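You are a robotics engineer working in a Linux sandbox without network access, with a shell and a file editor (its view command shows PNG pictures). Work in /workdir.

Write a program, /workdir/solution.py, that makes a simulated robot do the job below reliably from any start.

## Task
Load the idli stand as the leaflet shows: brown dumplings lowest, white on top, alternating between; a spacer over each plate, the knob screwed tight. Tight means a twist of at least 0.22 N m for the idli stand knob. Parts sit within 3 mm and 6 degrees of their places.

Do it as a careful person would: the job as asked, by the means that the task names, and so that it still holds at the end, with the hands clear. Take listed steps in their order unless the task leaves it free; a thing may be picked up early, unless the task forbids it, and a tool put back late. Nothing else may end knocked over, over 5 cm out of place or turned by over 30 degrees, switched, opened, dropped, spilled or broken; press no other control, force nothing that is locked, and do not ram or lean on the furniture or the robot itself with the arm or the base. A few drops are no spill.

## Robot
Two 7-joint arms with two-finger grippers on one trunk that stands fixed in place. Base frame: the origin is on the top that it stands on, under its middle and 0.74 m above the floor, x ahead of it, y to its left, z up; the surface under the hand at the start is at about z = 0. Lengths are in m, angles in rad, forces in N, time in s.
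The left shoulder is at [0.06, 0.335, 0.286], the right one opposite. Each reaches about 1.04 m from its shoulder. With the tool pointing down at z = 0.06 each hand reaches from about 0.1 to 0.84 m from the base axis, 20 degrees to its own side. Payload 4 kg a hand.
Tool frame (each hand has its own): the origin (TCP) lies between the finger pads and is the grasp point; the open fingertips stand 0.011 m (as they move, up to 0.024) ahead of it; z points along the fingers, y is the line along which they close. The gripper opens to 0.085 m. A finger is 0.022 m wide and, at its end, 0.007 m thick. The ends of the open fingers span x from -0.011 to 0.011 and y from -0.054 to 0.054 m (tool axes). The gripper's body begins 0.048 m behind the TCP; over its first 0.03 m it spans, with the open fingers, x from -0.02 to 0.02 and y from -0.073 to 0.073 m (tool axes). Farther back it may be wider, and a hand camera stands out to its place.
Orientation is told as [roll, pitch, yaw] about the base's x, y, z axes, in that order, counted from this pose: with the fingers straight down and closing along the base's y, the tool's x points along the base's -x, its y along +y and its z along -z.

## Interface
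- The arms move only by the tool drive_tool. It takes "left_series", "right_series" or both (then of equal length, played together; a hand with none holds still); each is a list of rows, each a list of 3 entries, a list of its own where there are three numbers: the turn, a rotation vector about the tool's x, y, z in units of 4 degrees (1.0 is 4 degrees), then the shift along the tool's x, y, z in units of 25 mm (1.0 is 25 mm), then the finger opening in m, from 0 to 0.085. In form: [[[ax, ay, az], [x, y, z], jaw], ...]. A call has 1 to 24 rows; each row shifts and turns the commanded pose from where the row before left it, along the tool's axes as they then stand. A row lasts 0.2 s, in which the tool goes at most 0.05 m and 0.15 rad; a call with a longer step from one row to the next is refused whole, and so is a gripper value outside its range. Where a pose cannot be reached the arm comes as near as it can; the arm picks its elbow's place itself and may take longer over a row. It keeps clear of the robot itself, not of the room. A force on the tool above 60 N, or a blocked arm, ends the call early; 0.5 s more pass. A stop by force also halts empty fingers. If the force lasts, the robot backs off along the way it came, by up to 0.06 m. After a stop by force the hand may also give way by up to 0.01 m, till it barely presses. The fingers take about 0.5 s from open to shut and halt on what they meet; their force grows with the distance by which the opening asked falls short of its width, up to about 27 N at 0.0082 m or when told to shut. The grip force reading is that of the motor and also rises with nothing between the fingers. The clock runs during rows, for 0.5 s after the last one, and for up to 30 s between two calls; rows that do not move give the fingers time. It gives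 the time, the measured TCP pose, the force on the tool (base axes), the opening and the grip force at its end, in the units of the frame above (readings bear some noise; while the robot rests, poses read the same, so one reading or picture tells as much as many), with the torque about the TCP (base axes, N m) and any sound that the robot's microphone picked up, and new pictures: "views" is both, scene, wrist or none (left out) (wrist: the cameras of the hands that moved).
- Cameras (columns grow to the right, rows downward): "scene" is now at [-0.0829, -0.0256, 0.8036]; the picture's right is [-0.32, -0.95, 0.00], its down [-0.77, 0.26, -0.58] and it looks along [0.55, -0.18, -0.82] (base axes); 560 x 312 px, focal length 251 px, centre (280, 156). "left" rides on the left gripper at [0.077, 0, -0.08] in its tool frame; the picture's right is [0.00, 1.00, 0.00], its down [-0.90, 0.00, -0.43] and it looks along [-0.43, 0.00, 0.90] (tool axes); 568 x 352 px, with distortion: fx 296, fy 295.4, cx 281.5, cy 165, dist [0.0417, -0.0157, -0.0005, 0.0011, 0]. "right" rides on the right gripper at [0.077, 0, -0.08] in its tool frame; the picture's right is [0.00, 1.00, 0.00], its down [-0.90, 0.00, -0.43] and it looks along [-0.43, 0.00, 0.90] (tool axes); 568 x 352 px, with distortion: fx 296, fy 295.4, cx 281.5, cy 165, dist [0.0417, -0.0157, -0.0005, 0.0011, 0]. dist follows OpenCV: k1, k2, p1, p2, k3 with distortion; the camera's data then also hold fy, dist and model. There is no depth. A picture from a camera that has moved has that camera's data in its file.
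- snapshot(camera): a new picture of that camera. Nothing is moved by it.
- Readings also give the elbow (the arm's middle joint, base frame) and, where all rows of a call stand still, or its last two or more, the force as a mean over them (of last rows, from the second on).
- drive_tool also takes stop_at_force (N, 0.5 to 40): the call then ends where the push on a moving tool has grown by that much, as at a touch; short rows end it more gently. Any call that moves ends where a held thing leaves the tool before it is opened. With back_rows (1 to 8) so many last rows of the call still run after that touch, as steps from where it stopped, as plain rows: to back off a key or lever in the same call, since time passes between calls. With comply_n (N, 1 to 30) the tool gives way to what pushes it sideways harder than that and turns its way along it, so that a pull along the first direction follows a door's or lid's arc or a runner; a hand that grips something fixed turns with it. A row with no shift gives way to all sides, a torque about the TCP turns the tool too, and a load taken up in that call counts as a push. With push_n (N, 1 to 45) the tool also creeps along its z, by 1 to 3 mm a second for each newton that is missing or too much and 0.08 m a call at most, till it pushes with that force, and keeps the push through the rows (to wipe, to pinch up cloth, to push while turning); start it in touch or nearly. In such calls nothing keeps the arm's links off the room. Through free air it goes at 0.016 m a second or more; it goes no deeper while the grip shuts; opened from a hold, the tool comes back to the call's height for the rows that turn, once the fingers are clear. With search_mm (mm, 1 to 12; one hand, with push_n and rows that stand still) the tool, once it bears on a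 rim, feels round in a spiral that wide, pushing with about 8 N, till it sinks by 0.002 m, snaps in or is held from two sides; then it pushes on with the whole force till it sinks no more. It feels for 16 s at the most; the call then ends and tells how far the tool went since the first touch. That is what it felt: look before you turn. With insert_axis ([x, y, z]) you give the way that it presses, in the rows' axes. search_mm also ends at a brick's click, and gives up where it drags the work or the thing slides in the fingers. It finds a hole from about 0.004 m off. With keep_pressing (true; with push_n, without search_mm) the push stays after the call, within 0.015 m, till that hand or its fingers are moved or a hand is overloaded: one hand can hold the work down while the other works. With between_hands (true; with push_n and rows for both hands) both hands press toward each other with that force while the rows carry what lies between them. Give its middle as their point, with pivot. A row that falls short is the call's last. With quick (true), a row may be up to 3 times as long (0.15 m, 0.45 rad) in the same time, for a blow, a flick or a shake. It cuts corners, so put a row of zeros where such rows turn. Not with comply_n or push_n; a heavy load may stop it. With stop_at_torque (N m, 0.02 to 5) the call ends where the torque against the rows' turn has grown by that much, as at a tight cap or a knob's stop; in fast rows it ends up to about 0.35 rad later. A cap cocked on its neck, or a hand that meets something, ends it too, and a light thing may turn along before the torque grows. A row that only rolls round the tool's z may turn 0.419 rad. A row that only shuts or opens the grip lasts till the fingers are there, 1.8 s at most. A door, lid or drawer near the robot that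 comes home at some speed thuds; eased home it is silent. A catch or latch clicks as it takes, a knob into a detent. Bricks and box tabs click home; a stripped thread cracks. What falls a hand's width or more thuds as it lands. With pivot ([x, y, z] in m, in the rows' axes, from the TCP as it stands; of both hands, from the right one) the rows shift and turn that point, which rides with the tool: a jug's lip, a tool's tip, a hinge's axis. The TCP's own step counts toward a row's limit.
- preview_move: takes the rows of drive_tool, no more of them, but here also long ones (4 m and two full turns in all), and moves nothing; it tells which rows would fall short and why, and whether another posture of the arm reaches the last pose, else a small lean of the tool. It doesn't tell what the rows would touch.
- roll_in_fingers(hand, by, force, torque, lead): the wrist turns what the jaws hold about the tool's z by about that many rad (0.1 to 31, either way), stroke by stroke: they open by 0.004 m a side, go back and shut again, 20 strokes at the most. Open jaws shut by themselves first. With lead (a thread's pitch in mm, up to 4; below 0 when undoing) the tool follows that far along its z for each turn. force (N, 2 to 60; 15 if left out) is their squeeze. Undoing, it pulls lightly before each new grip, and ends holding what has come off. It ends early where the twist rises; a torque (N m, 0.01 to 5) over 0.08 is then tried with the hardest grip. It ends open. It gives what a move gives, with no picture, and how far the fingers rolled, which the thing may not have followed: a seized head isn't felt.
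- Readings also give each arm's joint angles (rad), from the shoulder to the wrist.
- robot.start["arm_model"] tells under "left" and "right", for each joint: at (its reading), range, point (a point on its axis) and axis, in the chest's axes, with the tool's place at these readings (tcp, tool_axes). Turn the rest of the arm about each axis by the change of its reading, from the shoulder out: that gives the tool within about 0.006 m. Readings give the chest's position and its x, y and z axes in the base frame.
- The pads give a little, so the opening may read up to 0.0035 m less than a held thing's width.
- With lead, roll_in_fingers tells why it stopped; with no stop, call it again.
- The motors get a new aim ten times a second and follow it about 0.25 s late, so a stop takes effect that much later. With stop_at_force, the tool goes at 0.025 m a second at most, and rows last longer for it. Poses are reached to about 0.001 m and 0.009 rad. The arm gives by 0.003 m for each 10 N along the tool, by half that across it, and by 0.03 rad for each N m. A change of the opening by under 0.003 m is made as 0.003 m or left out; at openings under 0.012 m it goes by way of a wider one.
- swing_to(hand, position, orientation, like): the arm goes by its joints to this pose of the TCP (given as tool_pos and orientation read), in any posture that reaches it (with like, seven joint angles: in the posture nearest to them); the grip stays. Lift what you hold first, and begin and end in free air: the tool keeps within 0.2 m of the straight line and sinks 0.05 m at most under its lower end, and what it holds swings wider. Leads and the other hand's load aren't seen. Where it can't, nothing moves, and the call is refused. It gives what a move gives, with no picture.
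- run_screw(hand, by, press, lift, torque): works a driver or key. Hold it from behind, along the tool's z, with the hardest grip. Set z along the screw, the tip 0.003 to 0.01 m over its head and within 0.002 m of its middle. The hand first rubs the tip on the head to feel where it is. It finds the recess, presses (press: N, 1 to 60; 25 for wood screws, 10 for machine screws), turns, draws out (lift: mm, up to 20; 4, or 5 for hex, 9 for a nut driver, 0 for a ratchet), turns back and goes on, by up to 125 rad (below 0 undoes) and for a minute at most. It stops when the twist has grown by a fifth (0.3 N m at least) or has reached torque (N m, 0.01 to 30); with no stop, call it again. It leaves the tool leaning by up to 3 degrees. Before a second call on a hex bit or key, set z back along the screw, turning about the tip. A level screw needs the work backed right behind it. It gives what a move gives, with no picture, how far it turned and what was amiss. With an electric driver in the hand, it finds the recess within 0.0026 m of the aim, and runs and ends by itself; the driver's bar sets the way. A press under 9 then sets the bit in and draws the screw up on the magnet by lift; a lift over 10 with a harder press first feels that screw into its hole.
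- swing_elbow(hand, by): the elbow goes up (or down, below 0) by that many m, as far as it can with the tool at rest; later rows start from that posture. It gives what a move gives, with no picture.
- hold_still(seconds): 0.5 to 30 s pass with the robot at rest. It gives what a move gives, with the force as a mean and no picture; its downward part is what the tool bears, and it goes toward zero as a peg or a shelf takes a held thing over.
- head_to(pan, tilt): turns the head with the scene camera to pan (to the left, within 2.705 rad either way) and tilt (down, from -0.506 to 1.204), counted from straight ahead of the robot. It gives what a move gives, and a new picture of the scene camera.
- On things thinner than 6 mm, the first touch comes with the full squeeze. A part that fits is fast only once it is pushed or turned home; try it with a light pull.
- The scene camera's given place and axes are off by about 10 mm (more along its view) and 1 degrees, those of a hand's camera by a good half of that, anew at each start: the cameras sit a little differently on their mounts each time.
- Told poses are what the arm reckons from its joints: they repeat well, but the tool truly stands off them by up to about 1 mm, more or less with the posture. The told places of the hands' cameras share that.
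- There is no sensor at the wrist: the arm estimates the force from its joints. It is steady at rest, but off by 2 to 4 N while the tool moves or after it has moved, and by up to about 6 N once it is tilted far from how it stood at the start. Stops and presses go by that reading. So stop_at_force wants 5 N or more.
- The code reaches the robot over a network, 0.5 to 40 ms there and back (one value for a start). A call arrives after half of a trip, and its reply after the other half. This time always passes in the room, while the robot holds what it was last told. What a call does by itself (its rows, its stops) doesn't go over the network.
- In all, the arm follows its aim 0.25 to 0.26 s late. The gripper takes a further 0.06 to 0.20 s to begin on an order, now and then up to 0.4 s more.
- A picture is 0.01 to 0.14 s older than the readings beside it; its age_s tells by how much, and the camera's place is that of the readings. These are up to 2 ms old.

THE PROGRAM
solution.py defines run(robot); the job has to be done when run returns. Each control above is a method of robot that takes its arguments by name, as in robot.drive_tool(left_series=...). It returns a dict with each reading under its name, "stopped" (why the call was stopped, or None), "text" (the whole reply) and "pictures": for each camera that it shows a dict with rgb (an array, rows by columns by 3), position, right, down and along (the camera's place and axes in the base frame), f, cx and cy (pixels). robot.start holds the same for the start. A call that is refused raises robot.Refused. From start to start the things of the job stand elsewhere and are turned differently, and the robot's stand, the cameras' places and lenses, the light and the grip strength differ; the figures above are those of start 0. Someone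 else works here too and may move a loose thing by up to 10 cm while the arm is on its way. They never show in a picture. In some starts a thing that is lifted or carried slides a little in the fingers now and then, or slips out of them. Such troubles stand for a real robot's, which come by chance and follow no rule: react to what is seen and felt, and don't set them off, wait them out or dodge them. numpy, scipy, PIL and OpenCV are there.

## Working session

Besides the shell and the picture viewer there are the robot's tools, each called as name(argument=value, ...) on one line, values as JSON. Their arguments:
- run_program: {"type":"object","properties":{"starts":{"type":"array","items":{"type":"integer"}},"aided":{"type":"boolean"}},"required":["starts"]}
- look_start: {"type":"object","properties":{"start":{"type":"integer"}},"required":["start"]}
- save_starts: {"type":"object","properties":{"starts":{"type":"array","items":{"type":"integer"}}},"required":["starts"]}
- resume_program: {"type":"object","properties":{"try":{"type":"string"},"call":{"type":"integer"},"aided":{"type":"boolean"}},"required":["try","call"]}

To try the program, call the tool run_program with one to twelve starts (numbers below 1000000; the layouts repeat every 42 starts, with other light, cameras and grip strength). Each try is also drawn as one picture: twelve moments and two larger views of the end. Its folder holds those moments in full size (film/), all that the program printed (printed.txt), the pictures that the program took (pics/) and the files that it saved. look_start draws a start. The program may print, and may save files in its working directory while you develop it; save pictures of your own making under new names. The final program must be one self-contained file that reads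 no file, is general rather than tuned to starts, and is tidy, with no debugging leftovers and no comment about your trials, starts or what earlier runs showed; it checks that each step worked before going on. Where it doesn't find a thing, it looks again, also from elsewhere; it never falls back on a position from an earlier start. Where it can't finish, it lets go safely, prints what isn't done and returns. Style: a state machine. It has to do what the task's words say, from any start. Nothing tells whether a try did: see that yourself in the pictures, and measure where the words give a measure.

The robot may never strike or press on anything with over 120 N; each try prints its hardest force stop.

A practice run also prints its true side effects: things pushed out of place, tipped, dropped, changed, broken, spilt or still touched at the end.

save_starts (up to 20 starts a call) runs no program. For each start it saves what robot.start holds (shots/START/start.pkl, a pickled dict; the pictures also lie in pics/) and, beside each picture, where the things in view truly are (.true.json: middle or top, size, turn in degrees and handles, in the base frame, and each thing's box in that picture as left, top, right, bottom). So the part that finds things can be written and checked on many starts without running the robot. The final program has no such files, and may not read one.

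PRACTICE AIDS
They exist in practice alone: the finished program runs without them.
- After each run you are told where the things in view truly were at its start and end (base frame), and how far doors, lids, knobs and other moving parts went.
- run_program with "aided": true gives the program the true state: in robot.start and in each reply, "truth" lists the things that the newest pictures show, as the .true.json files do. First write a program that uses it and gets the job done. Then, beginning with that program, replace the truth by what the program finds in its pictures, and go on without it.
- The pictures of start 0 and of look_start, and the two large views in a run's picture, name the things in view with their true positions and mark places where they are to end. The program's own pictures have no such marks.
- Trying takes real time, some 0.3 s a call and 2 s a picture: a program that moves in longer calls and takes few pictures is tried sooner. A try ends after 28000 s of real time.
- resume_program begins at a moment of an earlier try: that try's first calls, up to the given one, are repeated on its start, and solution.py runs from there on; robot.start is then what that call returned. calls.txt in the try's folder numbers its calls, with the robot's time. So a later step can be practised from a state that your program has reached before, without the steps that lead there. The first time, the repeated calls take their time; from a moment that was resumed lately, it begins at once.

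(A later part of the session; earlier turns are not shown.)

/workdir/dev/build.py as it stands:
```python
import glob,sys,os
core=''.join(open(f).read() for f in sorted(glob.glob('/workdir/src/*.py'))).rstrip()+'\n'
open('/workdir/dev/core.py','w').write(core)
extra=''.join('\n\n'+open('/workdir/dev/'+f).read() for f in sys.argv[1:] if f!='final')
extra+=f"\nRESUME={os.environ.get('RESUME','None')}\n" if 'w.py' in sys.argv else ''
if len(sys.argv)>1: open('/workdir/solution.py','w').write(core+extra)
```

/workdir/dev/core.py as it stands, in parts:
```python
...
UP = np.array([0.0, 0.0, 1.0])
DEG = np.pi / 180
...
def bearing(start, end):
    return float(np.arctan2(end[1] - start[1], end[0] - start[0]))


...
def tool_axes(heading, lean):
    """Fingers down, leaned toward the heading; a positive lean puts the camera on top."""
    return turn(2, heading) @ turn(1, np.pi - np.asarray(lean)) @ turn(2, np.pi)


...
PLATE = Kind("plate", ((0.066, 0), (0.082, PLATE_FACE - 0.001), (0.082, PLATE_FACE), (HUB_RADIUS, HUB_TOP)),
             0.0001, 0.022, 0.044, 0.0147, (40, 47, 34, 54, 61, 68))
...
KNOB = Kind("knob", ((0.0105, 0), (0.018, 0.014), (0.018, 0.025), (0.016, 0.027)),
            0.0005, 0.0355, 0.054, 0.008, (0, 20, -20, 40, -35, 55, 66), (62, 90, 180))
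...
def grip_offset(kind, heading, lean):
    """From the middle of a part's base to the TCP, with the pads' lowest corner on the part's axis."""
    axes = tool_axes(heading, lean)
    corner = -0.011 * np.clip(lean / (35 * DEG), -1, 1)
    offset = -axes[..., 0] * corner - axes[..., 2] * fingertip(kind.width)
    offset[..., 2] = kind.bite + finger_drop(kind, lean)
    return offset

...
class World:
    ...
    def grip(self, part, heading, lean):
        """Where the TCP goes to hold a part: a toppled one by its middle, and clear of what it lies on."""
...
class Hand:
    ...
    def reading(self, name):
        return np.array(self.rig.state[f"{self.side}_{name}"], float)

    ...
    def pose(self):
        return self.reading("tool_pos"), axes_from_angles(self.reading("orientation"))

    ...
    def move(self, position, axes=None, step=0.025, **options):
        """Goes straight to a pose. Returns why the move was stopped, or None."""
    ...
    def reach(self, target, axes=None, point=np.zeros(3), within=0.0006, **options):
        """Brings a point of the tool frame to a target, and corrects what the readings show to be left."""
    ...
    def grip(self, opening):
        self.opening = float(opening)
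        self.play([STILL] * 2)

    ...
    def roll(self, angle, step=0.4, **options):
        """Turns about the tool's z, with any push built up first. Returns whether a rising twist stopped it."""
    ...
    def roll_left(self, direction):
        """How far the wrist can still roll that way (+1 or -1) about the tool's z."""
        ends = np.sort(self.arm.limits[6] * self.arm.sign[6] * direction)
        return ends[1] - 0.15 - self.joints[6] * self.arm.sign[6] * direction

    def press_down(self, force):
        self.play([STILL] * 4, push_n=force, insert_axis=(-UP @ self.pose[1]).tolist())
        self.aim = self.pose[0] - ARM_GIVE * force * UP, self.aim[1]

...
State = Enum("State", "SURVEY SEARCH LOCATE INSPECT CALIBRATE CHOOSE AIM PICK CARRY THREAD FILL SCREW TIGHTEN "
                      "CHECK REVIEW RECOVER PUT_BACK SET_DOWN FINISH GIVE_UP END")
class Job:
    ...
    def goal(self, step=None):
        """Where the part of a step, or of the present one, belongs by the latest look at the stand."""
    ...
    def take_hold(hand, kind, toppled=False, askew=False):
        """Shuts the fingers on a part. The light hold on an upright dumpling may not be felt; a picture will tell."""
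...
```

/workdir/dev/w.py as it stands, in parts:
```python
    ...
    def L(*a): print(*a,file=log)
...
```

```bash
cd /workdir/dev; cut -c1-200 ../runs/073_start113/log.txt | sed -n 1,50p; grep stroke ../runs/073_start113/log.txt
```

```text
survey [0] looks 0-1 t26 r18 table [562. -57.   0.] 180 leaflet [ 502.  -369.5    0. ] tray [274.4 -78.8   0. ] 6
choose [0] looks 0--1 t1091 r0 
search [0] looks 0-0 t1100 r6 lacking [0, 0, 0, 0, 0]
choose [3] looks 1-0 t1100 r6 
inspect [3] looks 1-3 t1114 r17 dismissed brown dumpling [432.3 -67.3  12. ] [-122.7   33.7  -24.5] tilt0/0
choose [10] looks 4-3 t1114 r17 
search [10] looks 4-4 t1125 r22 lacking [0, 0, 0, 0, 0]
choose [13] looks 5-4 t1125 r22 
inspect [13] looks 5-7 t1152 r37 brown dumpling [ 500.  -254.8   17.3] [-2.  -4.8  3.8] tilt73/74
choose [24] looks 8-7 t1152 r38 #10 brown dumpling right lean 18/-42 cost 3.6 from [ 497.  -265.9   13.8] to [ 375.  -129.8    4. ] -> PICK
   part err [ -6.3 -15.5  12.3] tilt73/74
   hold 0.0343 0.8
carry [36] looks 9-8 t1186 r53 top err [-0.2  0.1  0. ] yaw0.1 tilt0/0
choose [45] looks 10-9 t1194 r58 #10 brown dumpling right lean 18/-42 cost 3.6 from [ 495.7 -265.5   13.8] to [ 375.  -129.8    4. ] -> INSPECT
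inspect [45] looks 10-12 t1225 r74 brown dumpling [ 373.5 -135.5   16. ] [-0.5 -0.5 -0.5] tilt0/0
choose [54] looks 13-12 t1225 r75 #10 brown dumpling right lean 10/10 cost 3.0 from [ 373.5 -135.5    4. ] to [ 598.1 -172.4   68. ] -> PICK
   part err [-0.5 -0.4 -0.5] tilt0/0
   hold 0.0343 0.8
   load 14 True before [ 0.2 -0.1  3.2] tilt0/1 after [-0.4  0.3  0.5] tilt0/1 w 0.0343 1.1
carry [67] looks 14-14 t1261 r92 top err [-0.4  0.1  0. ] yaw-0.2 tilt0/0
   seen off [ 0.  -0.6] 0.6 sup 1.00 shown 1.00 pleats 0.37
check [78] looks 16-16 t1271 r99 goal-truth [-0.3 -0.1 -0.5] tilt0/0 top [-0.3  0.3  0. ] yaw-0.2 tilt0/0 INWELL 0.5
choose [79] looks 17-16 t1271 r100 #11 white dumpling right lean 10/10 cost 3.2 from [ 317.4 -146.5    4. ] to [ 636.2 -119.6   68. ] -> PICK
   part err [134.4  15.6  -0.5] tilt0/0
   hold 0.0343 1.2
   load 18 True before [ 91.3  14.  124.7] tilt0/0 after [ 91.3  14.2 124.9] tilt0/0 w 0.0343 1.4
carry [90] looks 18-18 t1304 r115 top err [-0.3  0.4  0. ] yaw-0.1 tilt0/0
   seen off [0.2 0.5] 0.6 sup 1.00 shown 1.00 pleats 0.38
check [99] looks 20-20 t1311 r121 goal-truth [91.2 14.2 -0.5] tilt0/0 top [-0.3  0.2  0. ] yaw-0.2 tilt0/0
choose [100] looks 21-20 t1311 r121 #12 white dumpling right lean 10/10 cost 3.2 from [ 316.4 -147.4    4. ] to [ 636.2 -119.6   68. ] -> REVIEW
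   rev 21 brown 0.4 sup 1.00 shown 1.00 True TRUE 0.5 tilt 0
   rev 21 white 0.5 sup 0.97 shown 0.83 True TRUE 0.6 tilt 0
   rev 21 brown 0.5 sup 0.96 shown 1.00 True TRUE 0.5 tilt 0
   rev 21 white 0.6 sup 1.00 shown 1.00 True 
review [100] looks 21-21 t1313 r123 
choose [102] looks 22-21 t1313 r123 #12 plate right lean 54/54 cost 2.8 from [971.8  25.9   0. ] to [ 590.4 -126.8  110. ] -> AIM
aim [102] looks 22-22 t1320 r126 top err [-0.2 -0.2  0. ] yaw-0.2 tilt0/0
   part err [-0.6  0.6  0. ] yaw0.0 tilt0/0
   hold 0.0215 40.6
     swing off 116 [0.9 0.6 5.2] [0.88, 0.69, -0.0, 1.14, 0.42, 1.2, -1.36] [0.894, 0.684, 0.035, 1.127, 0.398, 1.206, -1.337]
   load 25 True before [-0.3  0.1 -0.6] yaw-4.9 tilt0/1 after [-0.7 -0.8 -0.2] yaw-0.1 tilt1/1 w 0.0211 41.0
carry [115] looks 24-25 t1349 r145 top err [-0.2 -0.2  0. ] yaw-0.2 tilt0/0
     * 122 drive_tool stopped in row 6 (right hand): the force on the tool changed by as much as   [ 584.6 -115.2  189.7] F [-1.4, 2.1, -0.1] Tz 0.03 w 0.0211 40.7
     * 128 drive_tool stopped in row 6 (right hand): the force on the tool changed by as much as   [ 584.1 -116.3  147.9] F [-0.4, 1.8, 0.8] Tz -0.02 w 0.0211 41.0
thread [120] looks 26-25 t1364 r156 plate/spacer [ 583.9 -115.9  226.3]
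check [131] looks 26-26 t1364 r157 goal-truth [-0.2  0.8 -0. ] yaw0.1 tilt0/0 top [-0.2  0.8 -0. ] yaw0.1 tilt0/0
choose [132] looks 27-26 t1364 r159 #13 spacer right lean 40/40 cost 2.0 from [302.7 126.5   0. ] to [ 590.8 -127.2  136. ] -> PICK
   part err [-0.9  0.1  0. ] tilt0/0
   hold 0.0208 40.8
   load 28 True before [-0.4  0.3 -0.2] tilt0/0 after [-0.9 -0.3 -0.2] tilt0/0 w 0.0208 40.8
   stroke 4.54 of 5.05 step 0.10 False z 189.6 -> 188.2 F -22.1 -> -19.2 Tz 0.09 0.0353 40.8
   stroke 4.76 of 5.27 step 0.10 False z 189.4 -> 188.1 F -21.7 -> -19.5 Tz -0.08 0.0356 41.1
   stroke 4.77 of 5.28 step 0.10 False z 189.0 -> 186.8 F -21.1 -> -20.2 Tz -0.01 0.0356 40.6
   stroke 4.78 of 5.29 step 0.10 False z 188.7 -> 187.2 F -21.2 -> -19.3 Tz -0.13 0.0356 41.1
   stroke 4.79 of 5.29 step 0.10 False z 189.3 -> 187.9 F -22.0 -> -17.9 Tz 0.03 0.0356 40.7
   stroke 4.80 of 5.30 step 0.10 False z 188.8 -> 187.7 F -22.1 -> -17.9 Tz -0.06 0.0356 41.1
   stroke 1.72 of 5.32 step 0.10 True z 189.1 -> 188.4 F -22.0 -> -0.2 Tz -0.16 0.0356 40.7
   stroke 0.10 of 0.60 step 0.10 True z 189.6 -> 189.5 F -21.4 -> -0.0 Tz -0.14 0.0356 40.1
   stroke 0.03 of 0.60 step 0.10 True z 188.6 -> 188.6 F -22.4 -> 0.5 Tz -0.20 0.0356 40.8
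```

```bash
cd /workdir/dev; cat > pre6.py <<'EOF'
def probe(job,L,G,mm):
    h=job.hand; h.opening=0.0; rig=job.rig
    def rep(tag):
        rig.robot.snapshot(camera=h.side); T=G['truth']; k=[t.raw['yaw'] for t in T if t.kind is KNOB]; p=[t.raw['yaw'] for t in T if t.kind is PLATE and t.at[2]>0.1]
        L('  >',tag,'hand %.1f'%(bearing((0,0),h.pose[1][:,0])/DEG),'knob',k,'plate',p,'rel',k and p and (k[0]-p[0]-134)%360,'Tz',h.reading('wrist_torque')[2],'F %.0f'%h.bears,h.width)
    seat=job.goal().at + 0.004 * UP + grip_offset(KNOB, 0.0, 0.0)
    def regrip(back,press):
        h.move(h.pose[0]); h.grip(KNOB.clear)
        if back: h.roll(-h.roll_left(-1))
        h.reach(seat, tool_axes(bearing((0, 0), h.pose[1][:, 0]), 0.0), within=0.001); job.take_hold(h,KNOB)
        if press: h.press_down(press)
    for n in range(12):
        regrip(True,22); s=h.roll(h.roll_left(1),step=0.1 if n>5 else 0.3,stop_at_torque=0.35); rep(f'stroke {s}')
        if s and n>5: break
    for n in range(2):
        regrip(False,22); rep('gripped'); s=h.roll(0.6,step=0.1,stop_at_torque=0.35); rep(f'proof {s}')
    regrip(True,22); rep('gripped')
    for n in range(6): h.roll(0.06); rep('fwd22')
    regrip(False,0); rep('gripped')
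    for n in range(3): h.roll(-0.06); rep('back0')
    regrip(False,22); rep('gripped')
    for n in range(10): h.roll(-0.06); rep('back22')
    regrip(False,0); rep('gripped')
    for n in range(12): h.roll(0.06); rep('fwd0')
    regrip(False,15); rep('gripped')
    for n in range(7): h.roll(0.06); rep('fwd15')
    job.tighten=lambda: State.END
EOF
RESUME="('069_start111',93,'TIGHTEN','left','probe(job,L,G,mm)')" ./py build.py w.py pre6.py
```

```text
(no output)
```

resume_program(try="069_start111", call=547, aided=true)

```text
start 111: the program ran to its end; ended at 1100 s after 198 calls; force stops 0; side effects: idli knob is still touched; picture: runs/074_start111/film.png
truly, at the start (base frame, m): idli stand foot middle [0.413, -0.044, 0.081], turned 1.0 degrees; idli plate middle [0.196, -0.101, 0.013], turned -4.0 degrees; brass spacer middle [0.427, -0.22, 0.009], turned 113.0 degrees; ragi dumpling middle [0.581, -0.057, 0.021], turned 2.0 degrees; ragi dumpling middle [0.646, 0.014, 0.021], turned 39.0 degrees; ragi dumpling middle [0.712, 0.084, 0.021], turned 76.0 degrees; ragi dumpling middle [0.784, -0.05, 0.021], turned 113.0 degrees; idli plate middle [0.215, 0.116, 0.013], turned 9.0 degrees; brass spacer middle [0.503, 0.129, 0.009], turned 79.0 degrees; ragi dumpling middle [0.576, 0.079, 0.021], turned 150.0 degrees; rice dumpling middle [0.649, -0.054, 0.021], turned -173.0 degrees; ragi dumpling middle [0.714, 0.016, 0.021], turned -136.0 degrees; rice dumpling middle [0.78, 0.086, 0.021], turned -99.0 degrees; idli plate middle [0.001, 0.159, 0.013], turned 90.0 degrees; brass spacer middle [0.501, 0.07, 0.009], turned -10.0 degrees; rice dumpling middle [0.578, 0.011, 0.021], turned -62.0 degrees
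truly, at the end (base frame, m): idli stand foot middle [0.414, -0.044, 0.081], turned 1.0 degrees; idli plate middle [0.414, -0.045, 0.035], turned 46.0 degrees; ragi dumpling middle [0.369, -0.046, 0.041], turned 9.0 degrees; ragi dumpling middle [0.384, -0.079, 0.085], turned -157.0 degrees; idli plate middle [0.415, -0.045, 0.079], turned 1.0 degrees; brass spacer middle [0.414, -0.044, 0.145], turned 60.0 degrees; rice dumpling middle [0.448, -0.076, 0.085], turned 85.0 degrees; ragi dumpling middle [0.416, -0.092, 0.041], turned -75.0 degrees; rice dumpling middle [0.461, -0.043, 0.128], turned 149.0 degrees; idli plate middle [0.414, -0.045, 0.123], turned -134.0 degrees; rice dumpling middle [0.383, -0.012, 0.085], turned -83.0 degrees; rice dumpling middle [0.414, 0.002, 0.129], turned -96.0 degrees; rice dumpling middle [0.369, -0.046, 0.129], turned -97.0 degrees; rice dumpling middle [0.416, -0.09, 0.129], turned -54.0 degrees; idli stand knob middle [0.414, -0.044, 0.169], turned -43.0 degrees; dumpling tray middle [0.68, 0.015, 0.005], turned 2.0 degrees
tilted []
done 18 troubles 0 real 269
```

```bash
cd /workdir/dev; grep "  >" ../runs/074_start111/log.txt | cut -c1-250
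```

```text
  > stroke False hand -169.9 knob [-161.0] plate [-134.0] rel 199.0 Tz 0.0 F -19 0.0353
  > stroke True hand -169.3 knob [-53.0] plate [-134.0] rel 307.0 Tz 0.06 F -2 0.0353
  > stroke False hand -173.4 knob [52.0] plate [-134.0] rel 52.0 Tz 0.28 F -21 0.0353
  > stroke False hand -173.2 knob [151.0] plate [-134.0] rel 151.0 Tz 0.02 F -20 0.0356
  > stroke False hand -172.8 knob [-107.0] plate [-134.0] rel 253.0 Tz 0.28 F -21 0.0356
  > stroke True hand -170.3 knob [-8.0] plate [-134.0] rel 352.0 Tz 0.32 F -2 0.0356
  > stroke False hand -173.0 knob [88.0] plate [-134.0] rel 88.0 Tz 0.19 F -19 0.0353
  > stroke True hand 85.1 knob [47.0] plate [-134.0] rel 47.0 Tz -0.04 F -3 0.0356
  > gripped hand 85.1 knob [47.0] plate [-134.0] rel 47.0 Tz -0.21 F -22 0.0356
  > proof True hand 70.1 knob [32.0] plate [-134.0] rel 32.0 Tz -0.08 F -2 0.0356
  > gripped hand 70.1 knob [32.0] plate [-134.0] rel 32.0 Tz 0.1 F -23 0.0356
  > proof False hand 36.0 knob [-2.0] plate [-134.0] rel 358.0 Tz 0.03 F -21 0.0356
  > gripped hand 155.7 knob [-2.0] plate [-134.0] rel 358.0 Tz 0.08 F -23 0.0356
  > fwd22 hand 152.2 knob [-6.0] plate [-134.0] rel 354.0 Tz 0.07 F -23 0.0356
  > fwd22 hand 148.9 knob [-9.0] plate [-134.0] rel 351.0 Tz 0.04 F -23 0.0356
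  > fwd22 hand 145.6 knob [-12.0] plate [-134.0] rel 348.0 Tz 0.21 F -23 0.0356
  > fwd22 hand 142.0 knob [-16.0] plate [-134.0] rel 344.0 Tz 0.03 F -24 0.0356
  > fwd22 hand 138.5 knob [-19.0] plate [-134.0] rel 341.0 Tz 0.08 F -24 0.0356
  > fwd22 hand 135.2 knob [-23.0] plate [-134.0] rel 337.0 Tz 0.09 F -24 0.0356
  > gripped hand 135.2 knob [-23.0] plate [-134.0] rel 337.0 Tz 0.0 F -2 0.0356
  > back0 hand 138.4 knob [-19.0] plate [-134.0] rel 341.0 Tz 0.06 F -2 0.0356
  > back0 hand 141.7 knob [-16.0] plate [-134.0] rel 344.0 Tz 0.13 F -2 0.0356
  > back0 hand 145.3 knob [-13.0] plate [-134.0] rel 347.0 Tz -0.18 F -4 0.0356
  > gripped hand 145.3 knob [-13.0] plate [-134.0] rel 347.0 Tz 0.08 F -22 0.0356
  > back22 hand 148.4 knob [-10.0] plate [-134.0] rel 350.0 Tz 0.05 F -25 0.0356
  > back22 hand 151.9 knob [-6.0] plate [-134.0] rel 354.0 Tz 0.1 F -24 0.0356
  > back22 hand 155.2 knob [-3.0] plate [-134.0] rel 357.0 Tz 0.1 F -24 0.0356
  > back22 hand 158.8 knob [1.0] plate [-134.0] rel 1.0 Tz -0.09 F -23 0.0356
  > back22 hand 162.2 knob [4.0] plate [-134.0] rel 4.0 Tz -0.02 F -22 0.0356
  > back22 hand 165.7 knob [8.0] plate [-134.0] rel 8.0 Tz 0.16 F -23 0.0356
  > back22 hand 169.0 knob [11.0] plate [-134.0] rel 11.0 Tz 0.25 F -22 0.0356
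  > back22 hand 172.5 knob [15.0] plate [-134.0] rel 15.0 Tz 0.13 F -23 0.0356
  > back22 hand 175.9 knob [18.0] plate [-134.0] rel 18.0 Tz 0.12 F -24 0.0356
  > back22 hand 179.6 knob [22.0] plate [-134.0] rel 22.0 Tz 0.09 F -21 0.0356
  > gripped hand 179.6 knob [22.0] plate [-134.0] rel 22.0 Tz 0.12 F -2 0.0356
  > fwd0 hand 176.3 knob [18.0] plate [-134.0] rel 18.0 Tz 0.35 F -3 0.0356
  > fwd0 hand 173.3 knob [15.0] plate [-134.0] rel 15.0 Tz -0.09 F -5 0.0356
  > fwd0 hand 169.5 knob [12.0] plate [-134.0] rel 12.0 Tz 0.02 F -2 0.0356
  > fwd0 hand 166.1 knob [8.0] plate [-134.0] rel 8.0 Tz 0.1 F -2 0.0356
  > fwd0 hand 162.8 knob [5.0] plate [-134.0] rel 5.0 Tz 0.0 F -2 0.0356
  > fwd0 hand 159.1 knob [1.0] plate [-134.0] rel 1.0 Tz 0.09 F -3 0.0356
  > fwd0 hand 155.8 knob [-2.0] plate [-134.0] rel 358.0 Tz 0.33 F -2 0.0356
  > fwd0 hand 152.5 knob [-5.0] plate [-134.0] rel 355.0 Tz -0.03 F 0 0.0356
  > fwd0 hand 148.9 knob [-9.0] plate [-134.0] rel 351.0 Tz 0.06 F -1 0.0356
  > fwd0 hand 145.5 knob [-12.0] plate [-134.0] rel 348.0 Tz 0.2 F -1 0.0356
  > fwd0 hand 142.2 knob [-16.0] plate [-134.0] rel 344.0 Tz 0.01 F -2 0.0356
  > fwd0 hand 138.7 knob [-19.0] plate [-134.0] rel 341.0 Tz 0.03 F -2 0.0356
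  > gripped hand 138.6 knob [-19.0] plate [-134.0] rel 341.0 Tz -0.04 F -16 0.0356
  > fwd15 hand 135.2 knob [-23.0] plate [-134.0] rel 337.0 Tz 0.22 F -16 0.0356
  > fwd15 hand 131.8 knob [-26.0] plate [-134.0] rel 334.0 Tz -0.08 F -15 0.0356
  > fwd15 hand 128.6 knob [-29.0] plate [-134.0] rel 331.0 Tz 0.18 F -16 0.0356
  > fwd15 hand 125.0 knob [-33.0] plate [-134.0] rel 327.0 Tz -0.12 F -15 0.0356
  > fwd15 hand 121.4 knob [-36.0] plate [-134.0] rel 324.0 Tz 0.22 F -14 0.0356
  > fwd15 hand 118.0 knob [-40.0] plate [-134.0] rel 320.0 Tz 0.36 F -16 0.0356
  > fwd15 hand 114.7 knob [-43.0] plate [-134.0] rel 317.0 Tz 0.23 F -15 0.0356
```

```bash
cd /workdir; ls; ls dev src; wc -l src/*.py; grep -n "def tighten" -A75 src/m_job.py
```

```text
dev
pics
runs
shots
solution.py
src
start0
dev:
at0.py
at1.py
at2.py
at3.py
at4.py
at5.py
at6.py
build.py
c1.py
c2.pkl
c2.py
col.py
core.py
cov.py
crop.py
d1.py
d2.py
d3.py
d4.py
d5.py
dry.py
e1.py
e2.py
e3.py
e4.py
ed.py
inj.py
kn1.py
kn2.py
kn3.py
lay.py
lg.py
lib0.py
lib1.py
lk.py
m1.png
m2.png
meas.py
meas2.py
mi.py
mi2.py
mont.py
o1.txt
o2.txt
p1.py
p2.py
p3.py
pre1.py
pre2.py
pre3.py
pre4.py
pre5.py
pre6.py
probe_trunk.py
py
q1.py
q2.py
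q3.py
sm.py
sp1.py
sp2.py
st.py
t1.py
t2.npy
t2.py
t3.py
t4.py
t5.py
t6.py
t7.py
tab.py
th.py
top.py
tr.py
tri.py
u1.py
u10.py
u11.py
u2.py
u3.py
u4.py
u5.py
u6.py
u7.py
u8.py
u9.py
unused.py
w.py
x0.pkl
x1.py
x10.py
x1b.py
x2.py
x3.py
x4.py
x5.py
x6.py
x7.py
x8.py
x9.py
xb.py
z1.py
z2.py
z3.py
z4.py
z5.py
z6.py

src:
a_head.py
b_arm.py
d_view.py
e_room.py
f_things.py
f_when_seen.py
g_plan.py
h_world.py
k_rig.py
m_job.py
    88 src/a_head.py
   110 src/b_arm.py
    89 src/d_view.py
   122 src/e_room.py
   147 src/f_things.py
   365 src/f_when_seen.py
   166 src/g_plan.py
   420 src/h_world.py
   227 src/k_rig.py
   894 src/m_job.py
  2628 total
708:    def tighten(self):
709-        """Runs the knob down, slowly so as not to jolt the dumplings, till three strokes in a row meet its stop."""
710-        seat = self.goal().at + 0.004 * UP + grip_offset(KNOB, 0.0, 0.0)
711-        if np.linalg.norm(self.hand.pose[0] - seat) > 0.02:
712-            self.travel(self.plan.side, self.plan.place_joints)
713-            self.expect_stand(self.hand.look())
714-            self.hand.reach(seat + 0.035 * UP)
715-        hand, stops = self.hand, 0
716-        for _ in range(30):
717-            hand.move(hand.pose[0])
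718-            hand.grip(KNOB.clear)
719-            if not stops or hand.roll_left(1) < PROOF_TURN:
720-                hand.roll(-hand.roll_left(-1))
721-            hand.reach(seat, tool_axes(bearing((0, 0), hand.pose[1][:, 0]), 0.0), within=0.001)
722-            self.take_hold(hand, KNOB)
723-            hand.press_down(float(np.clip(0.6 * hand.reading("grasp_force"), *STAND_PRESS)))
724-            stroke = PROOF_TURN if stops else hand.roll_left(1)
725-            stops = stops + 1 if hand.roll(stroke, step=0.1, stop_at_torque=TIGHT_TWIST) else 0
726-            if stops == 3:
727-                break
728-        else:
729-            raise Trouble("the knob does not get tight")
730-        self.tight = True
731-        hand.move(hand.pose[0])
732-        hand.grip(KNOB.clear)
733-        hand.rise(0.07)
734-        hand.grip(0.085)
735-        return State.CHECK
736-
737-    def sight_goal(self, view):
738-        """The present step's part at its place in a picture, or None."""
739-        world, kind = self.world, self.step.kind
740-        if kind is PLATE:
741-            return world.follow_stand(view, self.goal())
742-        if world.follow_stand(view) is None:
743-            return None
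744-        if kind in DUMPLINGS:
745-            cover_rod(view, world.stand)
746-        goal = self.goal()
747-        if kind is KNOB and not self.tight:
748-            goal.at[2] += 0.004
749-        sighting = fit(view, goal, STANDING if kind in DUMPLINGS else STACKED, 0.006)
750-        return sighting if in_place(sighting, goal) else None
751-
752-    def check(self):
753-        """Looks whether the present step's part sits in its place; from elsewhere too, if it does not show."""
754-        world, kind = self.world, self.step.kind
755-        fresh, self.unsure = self.unsure, False
756-        views = chain([self.hand.look()] if fresh else [],
757-                      (self.look_at(self.goal().at, distance, [self.hand.side], leans)
758-                       for distance, leans in ((0.22, (20, 40)), (0.28, (0, 40)), (0.40, (20, 40, 60)))))
759-        for view in filter(None, views):
760-            sighting = self.sight_goal(view)
761-            if sighting:
762-                break
763-        else:
764-            self.hints.append(world.stand.at)
765-            world.fallen = True
766-            raise Trouble(f"{self.step} is not seen in its place")
767-        if kind is KNOB and not self.tight:
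768-            self.unsure = True
769-            return State.TIGHTEN
770-        part, goal = sighting.thing, self.goal()
771-        if kind in DUMPLINGS and fresh and (world.fallen or self.fumbles) and pleats(view, part) < 0.3:
772-            world.loose.append(Thing(kind, part.at, doubt=True))
773-            return State.CHOOSE
774-        if kind in DUMPLINGS and gap(part.at, goal.at) > self.snug() or world.keyed(goal) and (
775-                abs(wrap(part.yaw - goal.yaw, 90 * DEG)) > 3 * DEG):
776-            world.loose.append(Thing(kind, at_height(part.at, goal.at[2]), turn(2, part.yaw)))
777-            raise Trouble(f"{self.step} has to be set right")
778-        world.stack.append(Thing(kind, goal.at, turn(2, part.yaw)))
779-        self.placed[self.step] = world.stack[-1]
780-        self.tries, self.review_due = 0, self.redone < MOST_REDONE
781-        self.observe(view)
782-        return State.CHOOSE
783-
```

```bash
cd /workdir; cat dev/pre6.py; echo ------; cat dev/pre5.py; echo ------; cat dev/w.py; echo -----; cat dev/build.py
```

```text
def probe(job,L,G,mm):
    h=job.hand; h.opening=0.0; rig=job.rig
    def rep(tag):
        rig.robot.snapshot(camera=h.side); T=G['truth']; k=[t.raw['yaw'] for t in T if t.kind is KNOB]; p=[t.raw['yaw'] for t in T if t.kind is PLATE and t.at[2]>0.1]
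        L('  >',tag,'hand %.1f'%(bearing((0,0),h.pose[1][:,0])/DEG),'knob',k,'plate',p,'rel',k and p and (k[0]-p[0]-134)%360,'Tz',h.reading('wrist_torque')[2],'F %.0f'%h.bears,h.width)
    seat=job.goal().at + 0.004 * UP + grip_offset(KNOB, 0.0, 0.0)
    def regrip(back,press):
        h.move(h.pose[0]); h.grip(KNOB.clear)
        if back: h.roll(-h.roll_left(-1))
        h.reach(seat, tool_axes(bearing((0, 0), h.pose[1][:, 0]), 0.0), within=0.001); job.take_hold(h,KNOB)
        if press: h.press_down(press)
    for n in range(12):
        regrip(True,22); s=h.roll(h.roll_left(1),step=0.1 if n>5 else 0.3,stop_at_torque=0.35); rep(f'stroke {s}')
        if s and n>5: break
    for n in range(2):
        regrip(False,22); rep('gripped'); s=h.roll(0.6,step=0.1,stop_at_torque=0.35); rep(f'proof {s}')
    regrip(True,22); rep('gripped')
    for n in range(6): h.roll(0.06); rep('fwd22')
    regrip(False,0); rep('gripped')
    for n in range(3): h.roll(-0.06); rep('back0')
    regrip(False,22); rep('gripped')
    for n in range(10): h.roll(-0.06); rep('back22')
    regrip(False,0); rep('gripped')
    for n in range(12): h.roll(0.06); rep('fwd0')
    regrip(False,15); rep('gripped')
    for n in range(7): h.roll(0.06); rep('fwd15')
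    job.tighten=lambda: State.END
------
def probe(job,L,G,mm,every=True):
    h=job.hand; h.opening=0.0; rig=job.rig; _call=rig.call; last=[None]
    def state():
        rig.robot.snapshot(camera=h.side); T=G['truth']; out={}
        P=[p for p in T if p.kind is PLATE]
        for d in T:
            if d.kind in DUMPLINGS and d.at[2]>0.015:
                p=[p for p in P if abs(p.at[2]+0.002-d.at[2])<0.005]
                if p:
                    o=(d.at-p[0].at)@p[0].axes; k=int(np.arctan2(o[1],o[0])%(2*np.pi)//(np.pi/2)); w=ring(WELL_CIRCLE,0,4,np.pi/4)[k]
                    o=(o-w)@turn(2,np.pi/4+k*np.pi/2); out[(round((d.at[2]-0.024)/0.044),k)]=o[:2]*1e3
        return (np.mean([p.at[:2] for p in P],0)*1e3).round(1).tolist(),[p.raw['yaw'] for p in sorted(P,key=lambda p:p.at[2])],out
    def rep(tag):
        s=state(); o=s[2]
        if s[:2]!=last[0] or not every:
            L('  >',tag,s[0],s[1],'tang %.1f rad %.1f max %.1f'%(np.mean([v[1] for v in o.values()]),np.mean([v[0] for v in o.values()]),max(np.hypot(*v) for v in o.values())),' '.join(f"{k[0]}{k[1]}:{o[k][0]:.1f},{o[k][1]:.1f}" for k in sorted(o)))
        last[0]=s[:2]
    def call(name,**kw):
        r=_call(name,**kw); rows=kw.get(h.side+'_series')
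        if every and G['state']=='tighten': rep(f"{G['calls']} n{len(rows)} spin{np.sum([x[0][2] for x in rows])*4:.0f} jaw{rows[-1][2]} {[k for k in kw if 'series' not in k]} yaw{bearing((0,0),h.pose[1][:,0])/DEG:.0f} {mm(h.pose[0])}")
        return r
    rig.call=call; rep('start')
    def check(): last[0]=None; rep('end'); return State.END
    job.check=check
------
import pickle as _pk, time as _tm, traceback as _tb
_KINDS={'idli stand foot':STAND,'idli plate':PLATE,'brass spacer':SPACER,'ragi dumpling':BROWN,'rice dumpling':WHITE,'idli stand knob':KNOB}
def _thing(t):
    k=_KINDS[t['name']]; th=Thing(k,at_height(t['centre'],0 if k is STAND else t['centre'][2]-k.height/2),turn(2,np.radians(t['yaw']))); th.raw=t; return th

Job.done=property(lambda s:len(s.placed),lambda s,n:setattr(s,'placed',dict(zip(RECIPE[:n],s.world.stack))))
def run(robot):
    np.set_printoptions(precision=1,suppress=True,linewidth=200)
    log=open('log.txt','w',buffering=1); looks=[]; G={'truth':[],'state':'','calls':0}; t0=_tm.time()
    def L(*a): print(*a,file=log)
    def mm(v): return (np.asarray(v)*1e3).round(1)
    def err(th):
        c=[t for t in G['truth'] if t.kind is th.kind]
        if not c: return 'n/a'
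        t=min(c,key=lambda t:np.linalg.norm(t.at-th.at))
        return f"{mm(th.at-t.at)}"+(f" yaw{wrap(th.yaw-t.yaw,np.pi/2)/DEG:.1f}" if th.kind is PLATE else '')+f" tilt{th.tilt/DEG:.0f}/{t.raw['tilt']}"
    class R:
        Refused=robot.Refused; start=robot.start
        def __getattr__(s,name):
            def f(**kw):
                r=getattr(robot,name)(**kw); G['calls']+=1
                if r.get('truth') is not None: G['truth']=[_thing(t) for t in r['truth'] if t['name'] in _KINDS]; G['raw']=r['truth']
                x=[l[:100] for l in r.get('text','').split('\n') if 'heard' in l or 'went since' in l]
                if name=='swing_to' and np.linalg.norm(np.array(r[kw['hand']+'_tool_pos'])-kw['position'])>0.004: L('     swing off',G['calls'],mm(np.array(r[kw['hand']+'_tool_pos'])-kw['position']),np.round(kw['like'],2).tolist(),r[kw['hand']+'_joint angles'])
                if r.get('stopped') or x:
                    h=job.hand; L('     *',G['calls'],name,(r.get('stopped') or '')[:75],x or '',mm(r[h.side+'_tool_pos']),'F',r[h.side+'_ft_force'],'Tz',r[h.side+'_wrist_torque'][2],'w',r[h.side+'_width'],r[h.side+'_grasp_force'])
                return r
            return f
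    job=Job(R()); W=job.world
    _look=Hand.look
    def look(h):
        v=_look(h); looks.append(dict(pic=v.picture,pose=h.pose,width=h.width,side=h.side,mount=h.mount,truth=G.get('raw'),state=G['state'],done=job.done,hidden=cv2.imencode('.png',v.hidden)[1],
            load=h.load and (h.load.kind.name,h.load.at.copy(),h.load.axes.copy()),things=[(t.kind.name,t.at.copy(),t.axes.copy(),t in W.stack) for t in W.things()]))
        looks[-1]['pic']=dict(v.picture,rgb=cv2.imencode('.png',v.rgb)[1]); return v
    Hand.look=look
    _cl=Job.check_load
    def cl(s,v):
        a=s.hand.held; ok=_cl(s,v); L('   load',len(looks)-1,ok,'before',err(a),'after',err(s.hand.held),'w',s.hand.width,s.hand.reading('grasp_force')); return ok
    Job.check_load=cl
    _cal=globals()['measure_mount']
    def cal(v,s,p):
        m,sc=_cal(v,s,p); L('   mount',(m[:3]/DEG).round(2).tolist(),mm(m[3:]),'scatter %.2f'%sc,[len(x.holes) for x in s]); return m,sc
    globals()['measure_mount']=cal
    _th=Job.take_hold
    def th(h,k,*a):
        if job.plan and G['state']=='pick': L('   part err',err(job.plan.part))
        _th(h,k,*a); L('   hold',h.width,h.reading('grasp_force'))
    Job.take_hold=staticmethod(th)
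    _lg=job.let_go
    def lg(o):
        if G['state']=='fill':
            T=[t for t in G['truth'] if t.kind is PLATE and abs(t.at[2]-W.top().at[2])<0.004]
            if T: G['well']=min((well_of(T[0],i) for i in range(4)),key=lambda w:gap(w,job.goal().at))
        _lg(o)
    job.let_go=lg
    _sg=job.sight_goal
    def sg(v):
        s=_sg(v)
        if s and s.thing.kind in DUMPLINGS: L('   seen off',mm(s.thing.at-job.goal().at)[:2],'%.1f'%(gap(s.thing.at,job.goal().at)*1e3),'sup %.2f shown %.2f pleats %.2f'%(s.support,s.shown,pleats(v,s.thing)))
        return s
    job.sight_goal=sg
    _fit=fit
    def ft(v,g,*a,**k):
        s=_fit(v,g,*a,**k)
        if G['state']=='review' and g.kind in DUMPLINGS:
            D=[d for d in G['truth'] if d.kind is g.kind and np.linalg.norm(d.at-g.at)<0.012]; P=[q for q in G['truth'] if q.kind is PLATE and abs(q.at[2]-W.top().at[2])<0.004]
            L('   rev',len(looks)-1,g.kind.name[:5],s and '%.1f sup %.2f shown %.2f'%(gap(s.thing.at,g.at)*1e3,s.support,s.shown),in_place(s,g),'TRUE %.1f tilt %s'%(min(gap(D[0].at,well_of(P[0],i)) for i in range(4))*1e3,D[0].raw['tilt']) if D and P else '')
        return s
    globals()['fit']=ft
    _roll=Hand.roll
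    def rl(h,a,step=0.4,**o):
        z=h.pose[0][2]; f=h.bears; j=h.joints[6]; s=_roll(h,a,step,**o)
        if 'stop_at_torque' in o: L('   stroke %.2f of %.2f step %.2f'%(abs(h.joints[6]-j),a,step),s,'z %.1f -> %.1f F %.1f -> %.1f Tz %.2f'%(z*1e3,h.pose[0][2]*1e3,f,h.bears,h.reading('wrist_torque')[2]),h.width,h.reading('grasp_force'))
        return s
    Hand.roll=rl
    def wrapstate(name):
        f=getattr(job,name)
        def g():
            G['state']=name; mir=len(W.mirages); n=len(looks); c=G['calls']
            if _tm.time()-t0>2700: raise RuntimeError('watchdog')
            try: r=f()
            except Trouble as e: L(f'{name} [{c}] looks {n}-{len(looks)-1} TROUBLE {e}',[(t.kind.name,mm(t.at).tolist(),t.raw['tilt']) for t in G['truth'] if t.raw['tilt']>2]); raise
            p=job.plan; x=''
            if name=='choose' and p: x=f'#{job.done} {p.part.kind.name} {p.side} lean {p.pick_lean/DEG:.0f}/{p.place_lean/DEG:.0f} cost {p.cost:.1f} from {mm(p.part.at)} to {mm(p.goal.at)} -> {r.name}'
            if name in('aim','carry','locate') and W.stand: x='top err '+err(W.top())
            if name=='inspect' and len(W.mirages)>mir: t=W.mirages[-1]; x=f'dismissed {t.kind.name} {mm(t.middle)} '+err(t)
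            elif name=='inspect': t=W.loose[-1]; x=f'{t.kind.name} {mm(t.middle)} '+err(Thing(t.kind,t.middle-t.kind.waist*UP,t.axes))
            if name=='screw': x='2nd top err '+err(W.top())
            if name=='thread': x='plate/spacer '+str(mm(job.hand.pose[0]))
            if name=='check' and r is State.CHOOSE and W.stack:
                t=W.stack[-1]; x='goal-truth '+err(t)+' top '+err(W.top())
                D=[d for d in G['truth'] if d.kind is t.kind and np.linalg.norm(d.at-t.at)<0.012]
                P=[q for q in G['truth'] if q.kind is PLATE and abs(q.at[2]-W.top().at[2])<0.004]
                if t.kind in DUMPLINGS and D and P: x+=f" INWELL {min(gap(D[0].at,well_of(P[0],i)) for i in range(4))*1e3:.1f}" 
            if name=='survey': x=f'table {mm(W.table.centre)} {W.table.heading/DEG:.0f} leaflet {mm(W.leaflet.centre)} tray {mm(W.tray.centre)} {W.tray.heading/DEG:.0f}'
            if name=='search': x=f'lacking {[W.lacking(k) for k in SUPPLY]}'
            if x or name not in('pick','set_down','fill'): L(f'{name} [{c}] looks {n}-{len(looks)-1} t{job.rig.state["t"]:.0f} r{_tm.time()-t0:.0f}',x)
            return r
        setattr(job,name,g)
    for st in State:
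        if st is not State.END: wrapstate(st.name.lower())
    if RESUME:
        import re
        run_,i,first,side,*more=RESUME; ls=_pk.load(open(f'/workdir/runs/{run_}/looks.pkl','rb')); l=ls[i]
        t=[x for x in open(f'/workdir/runs/{run_}/log.txt') if x.startswith('survey') and 'table' in x][-1]; log.write(t)
        n=[float(x) for x in re.findall(r'-?\d+\.?\d*',t.split('table')[1])]
        W.table=Patch(np.array(n[:3])/1e3,n[3]*DEG,TABLE_SIZE); W.leaflet=Patch(np.array(n[4:7])/1e3,n[3]*DEG,np.array([LEAFLET_WIDTH,LEAFLET_DEPTH])); W.tray=Patch(np.array(n[7:10])/1e3,n[10]*DEG,TRAY_SIZE)
        W.choose_parking(); KK={k.name:k for k in(PLATE,SPACER,KNOB,BROWN,WHITE,STAND)}
        for nme,a,x,stk in l['things']:
            t=Thing(KK[nme],a,x,credit=2)
            if t.kind is STAND: W.stand=t
            else: (W.stack if stk else W.loose).append(t)
        for q in ls[:i+1]: job.rig.hands[q['side']].mount=q['mount']
        job.done=len(W.stack); job.hand=job.rig.hands[side]; job.unsure=first=='CHECK'
        def begin():
            for code in more: exec(code,dict(globals(),job=job,W=W,L=L,G=G,mm=mm))
            return State[first]
        job.survey=begin
    try: job.run()
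    except Exception: print(_tb.format_exc()[-900:]); L(_tb.format_exc())
    finally: _pk.dump(looks,open('looks.pkl','wb'))
    print('tilted',[(t.kind.name,mm(t.at).tolist(),t.raw['tilt']) for t in G['truth'] if t.raw['tilt']>2])
    print('done',job.done,'troubles',job.troubles,'real',round(_tm.time()-t0))
-----
import glob,sys,os
core=''.join(open(f).read() for f in sorted(glob.glob('/workdir/src/*.py'))).rstrip()+'\n'
open('/workdir/dev/core.py','w').write(core)
extra=''.join('\n\n'+open('/workdir/dev/'+f).read() for f in sys.argv[1:] if f!='final')
extra+=f"\nRESUME={os.environ.get('RESUME','None')}\n" if 'w.py' in sys.argv else ''
if len(sys.argv)>1: open('/workdir/solution.py','w').write(core+extra)
```

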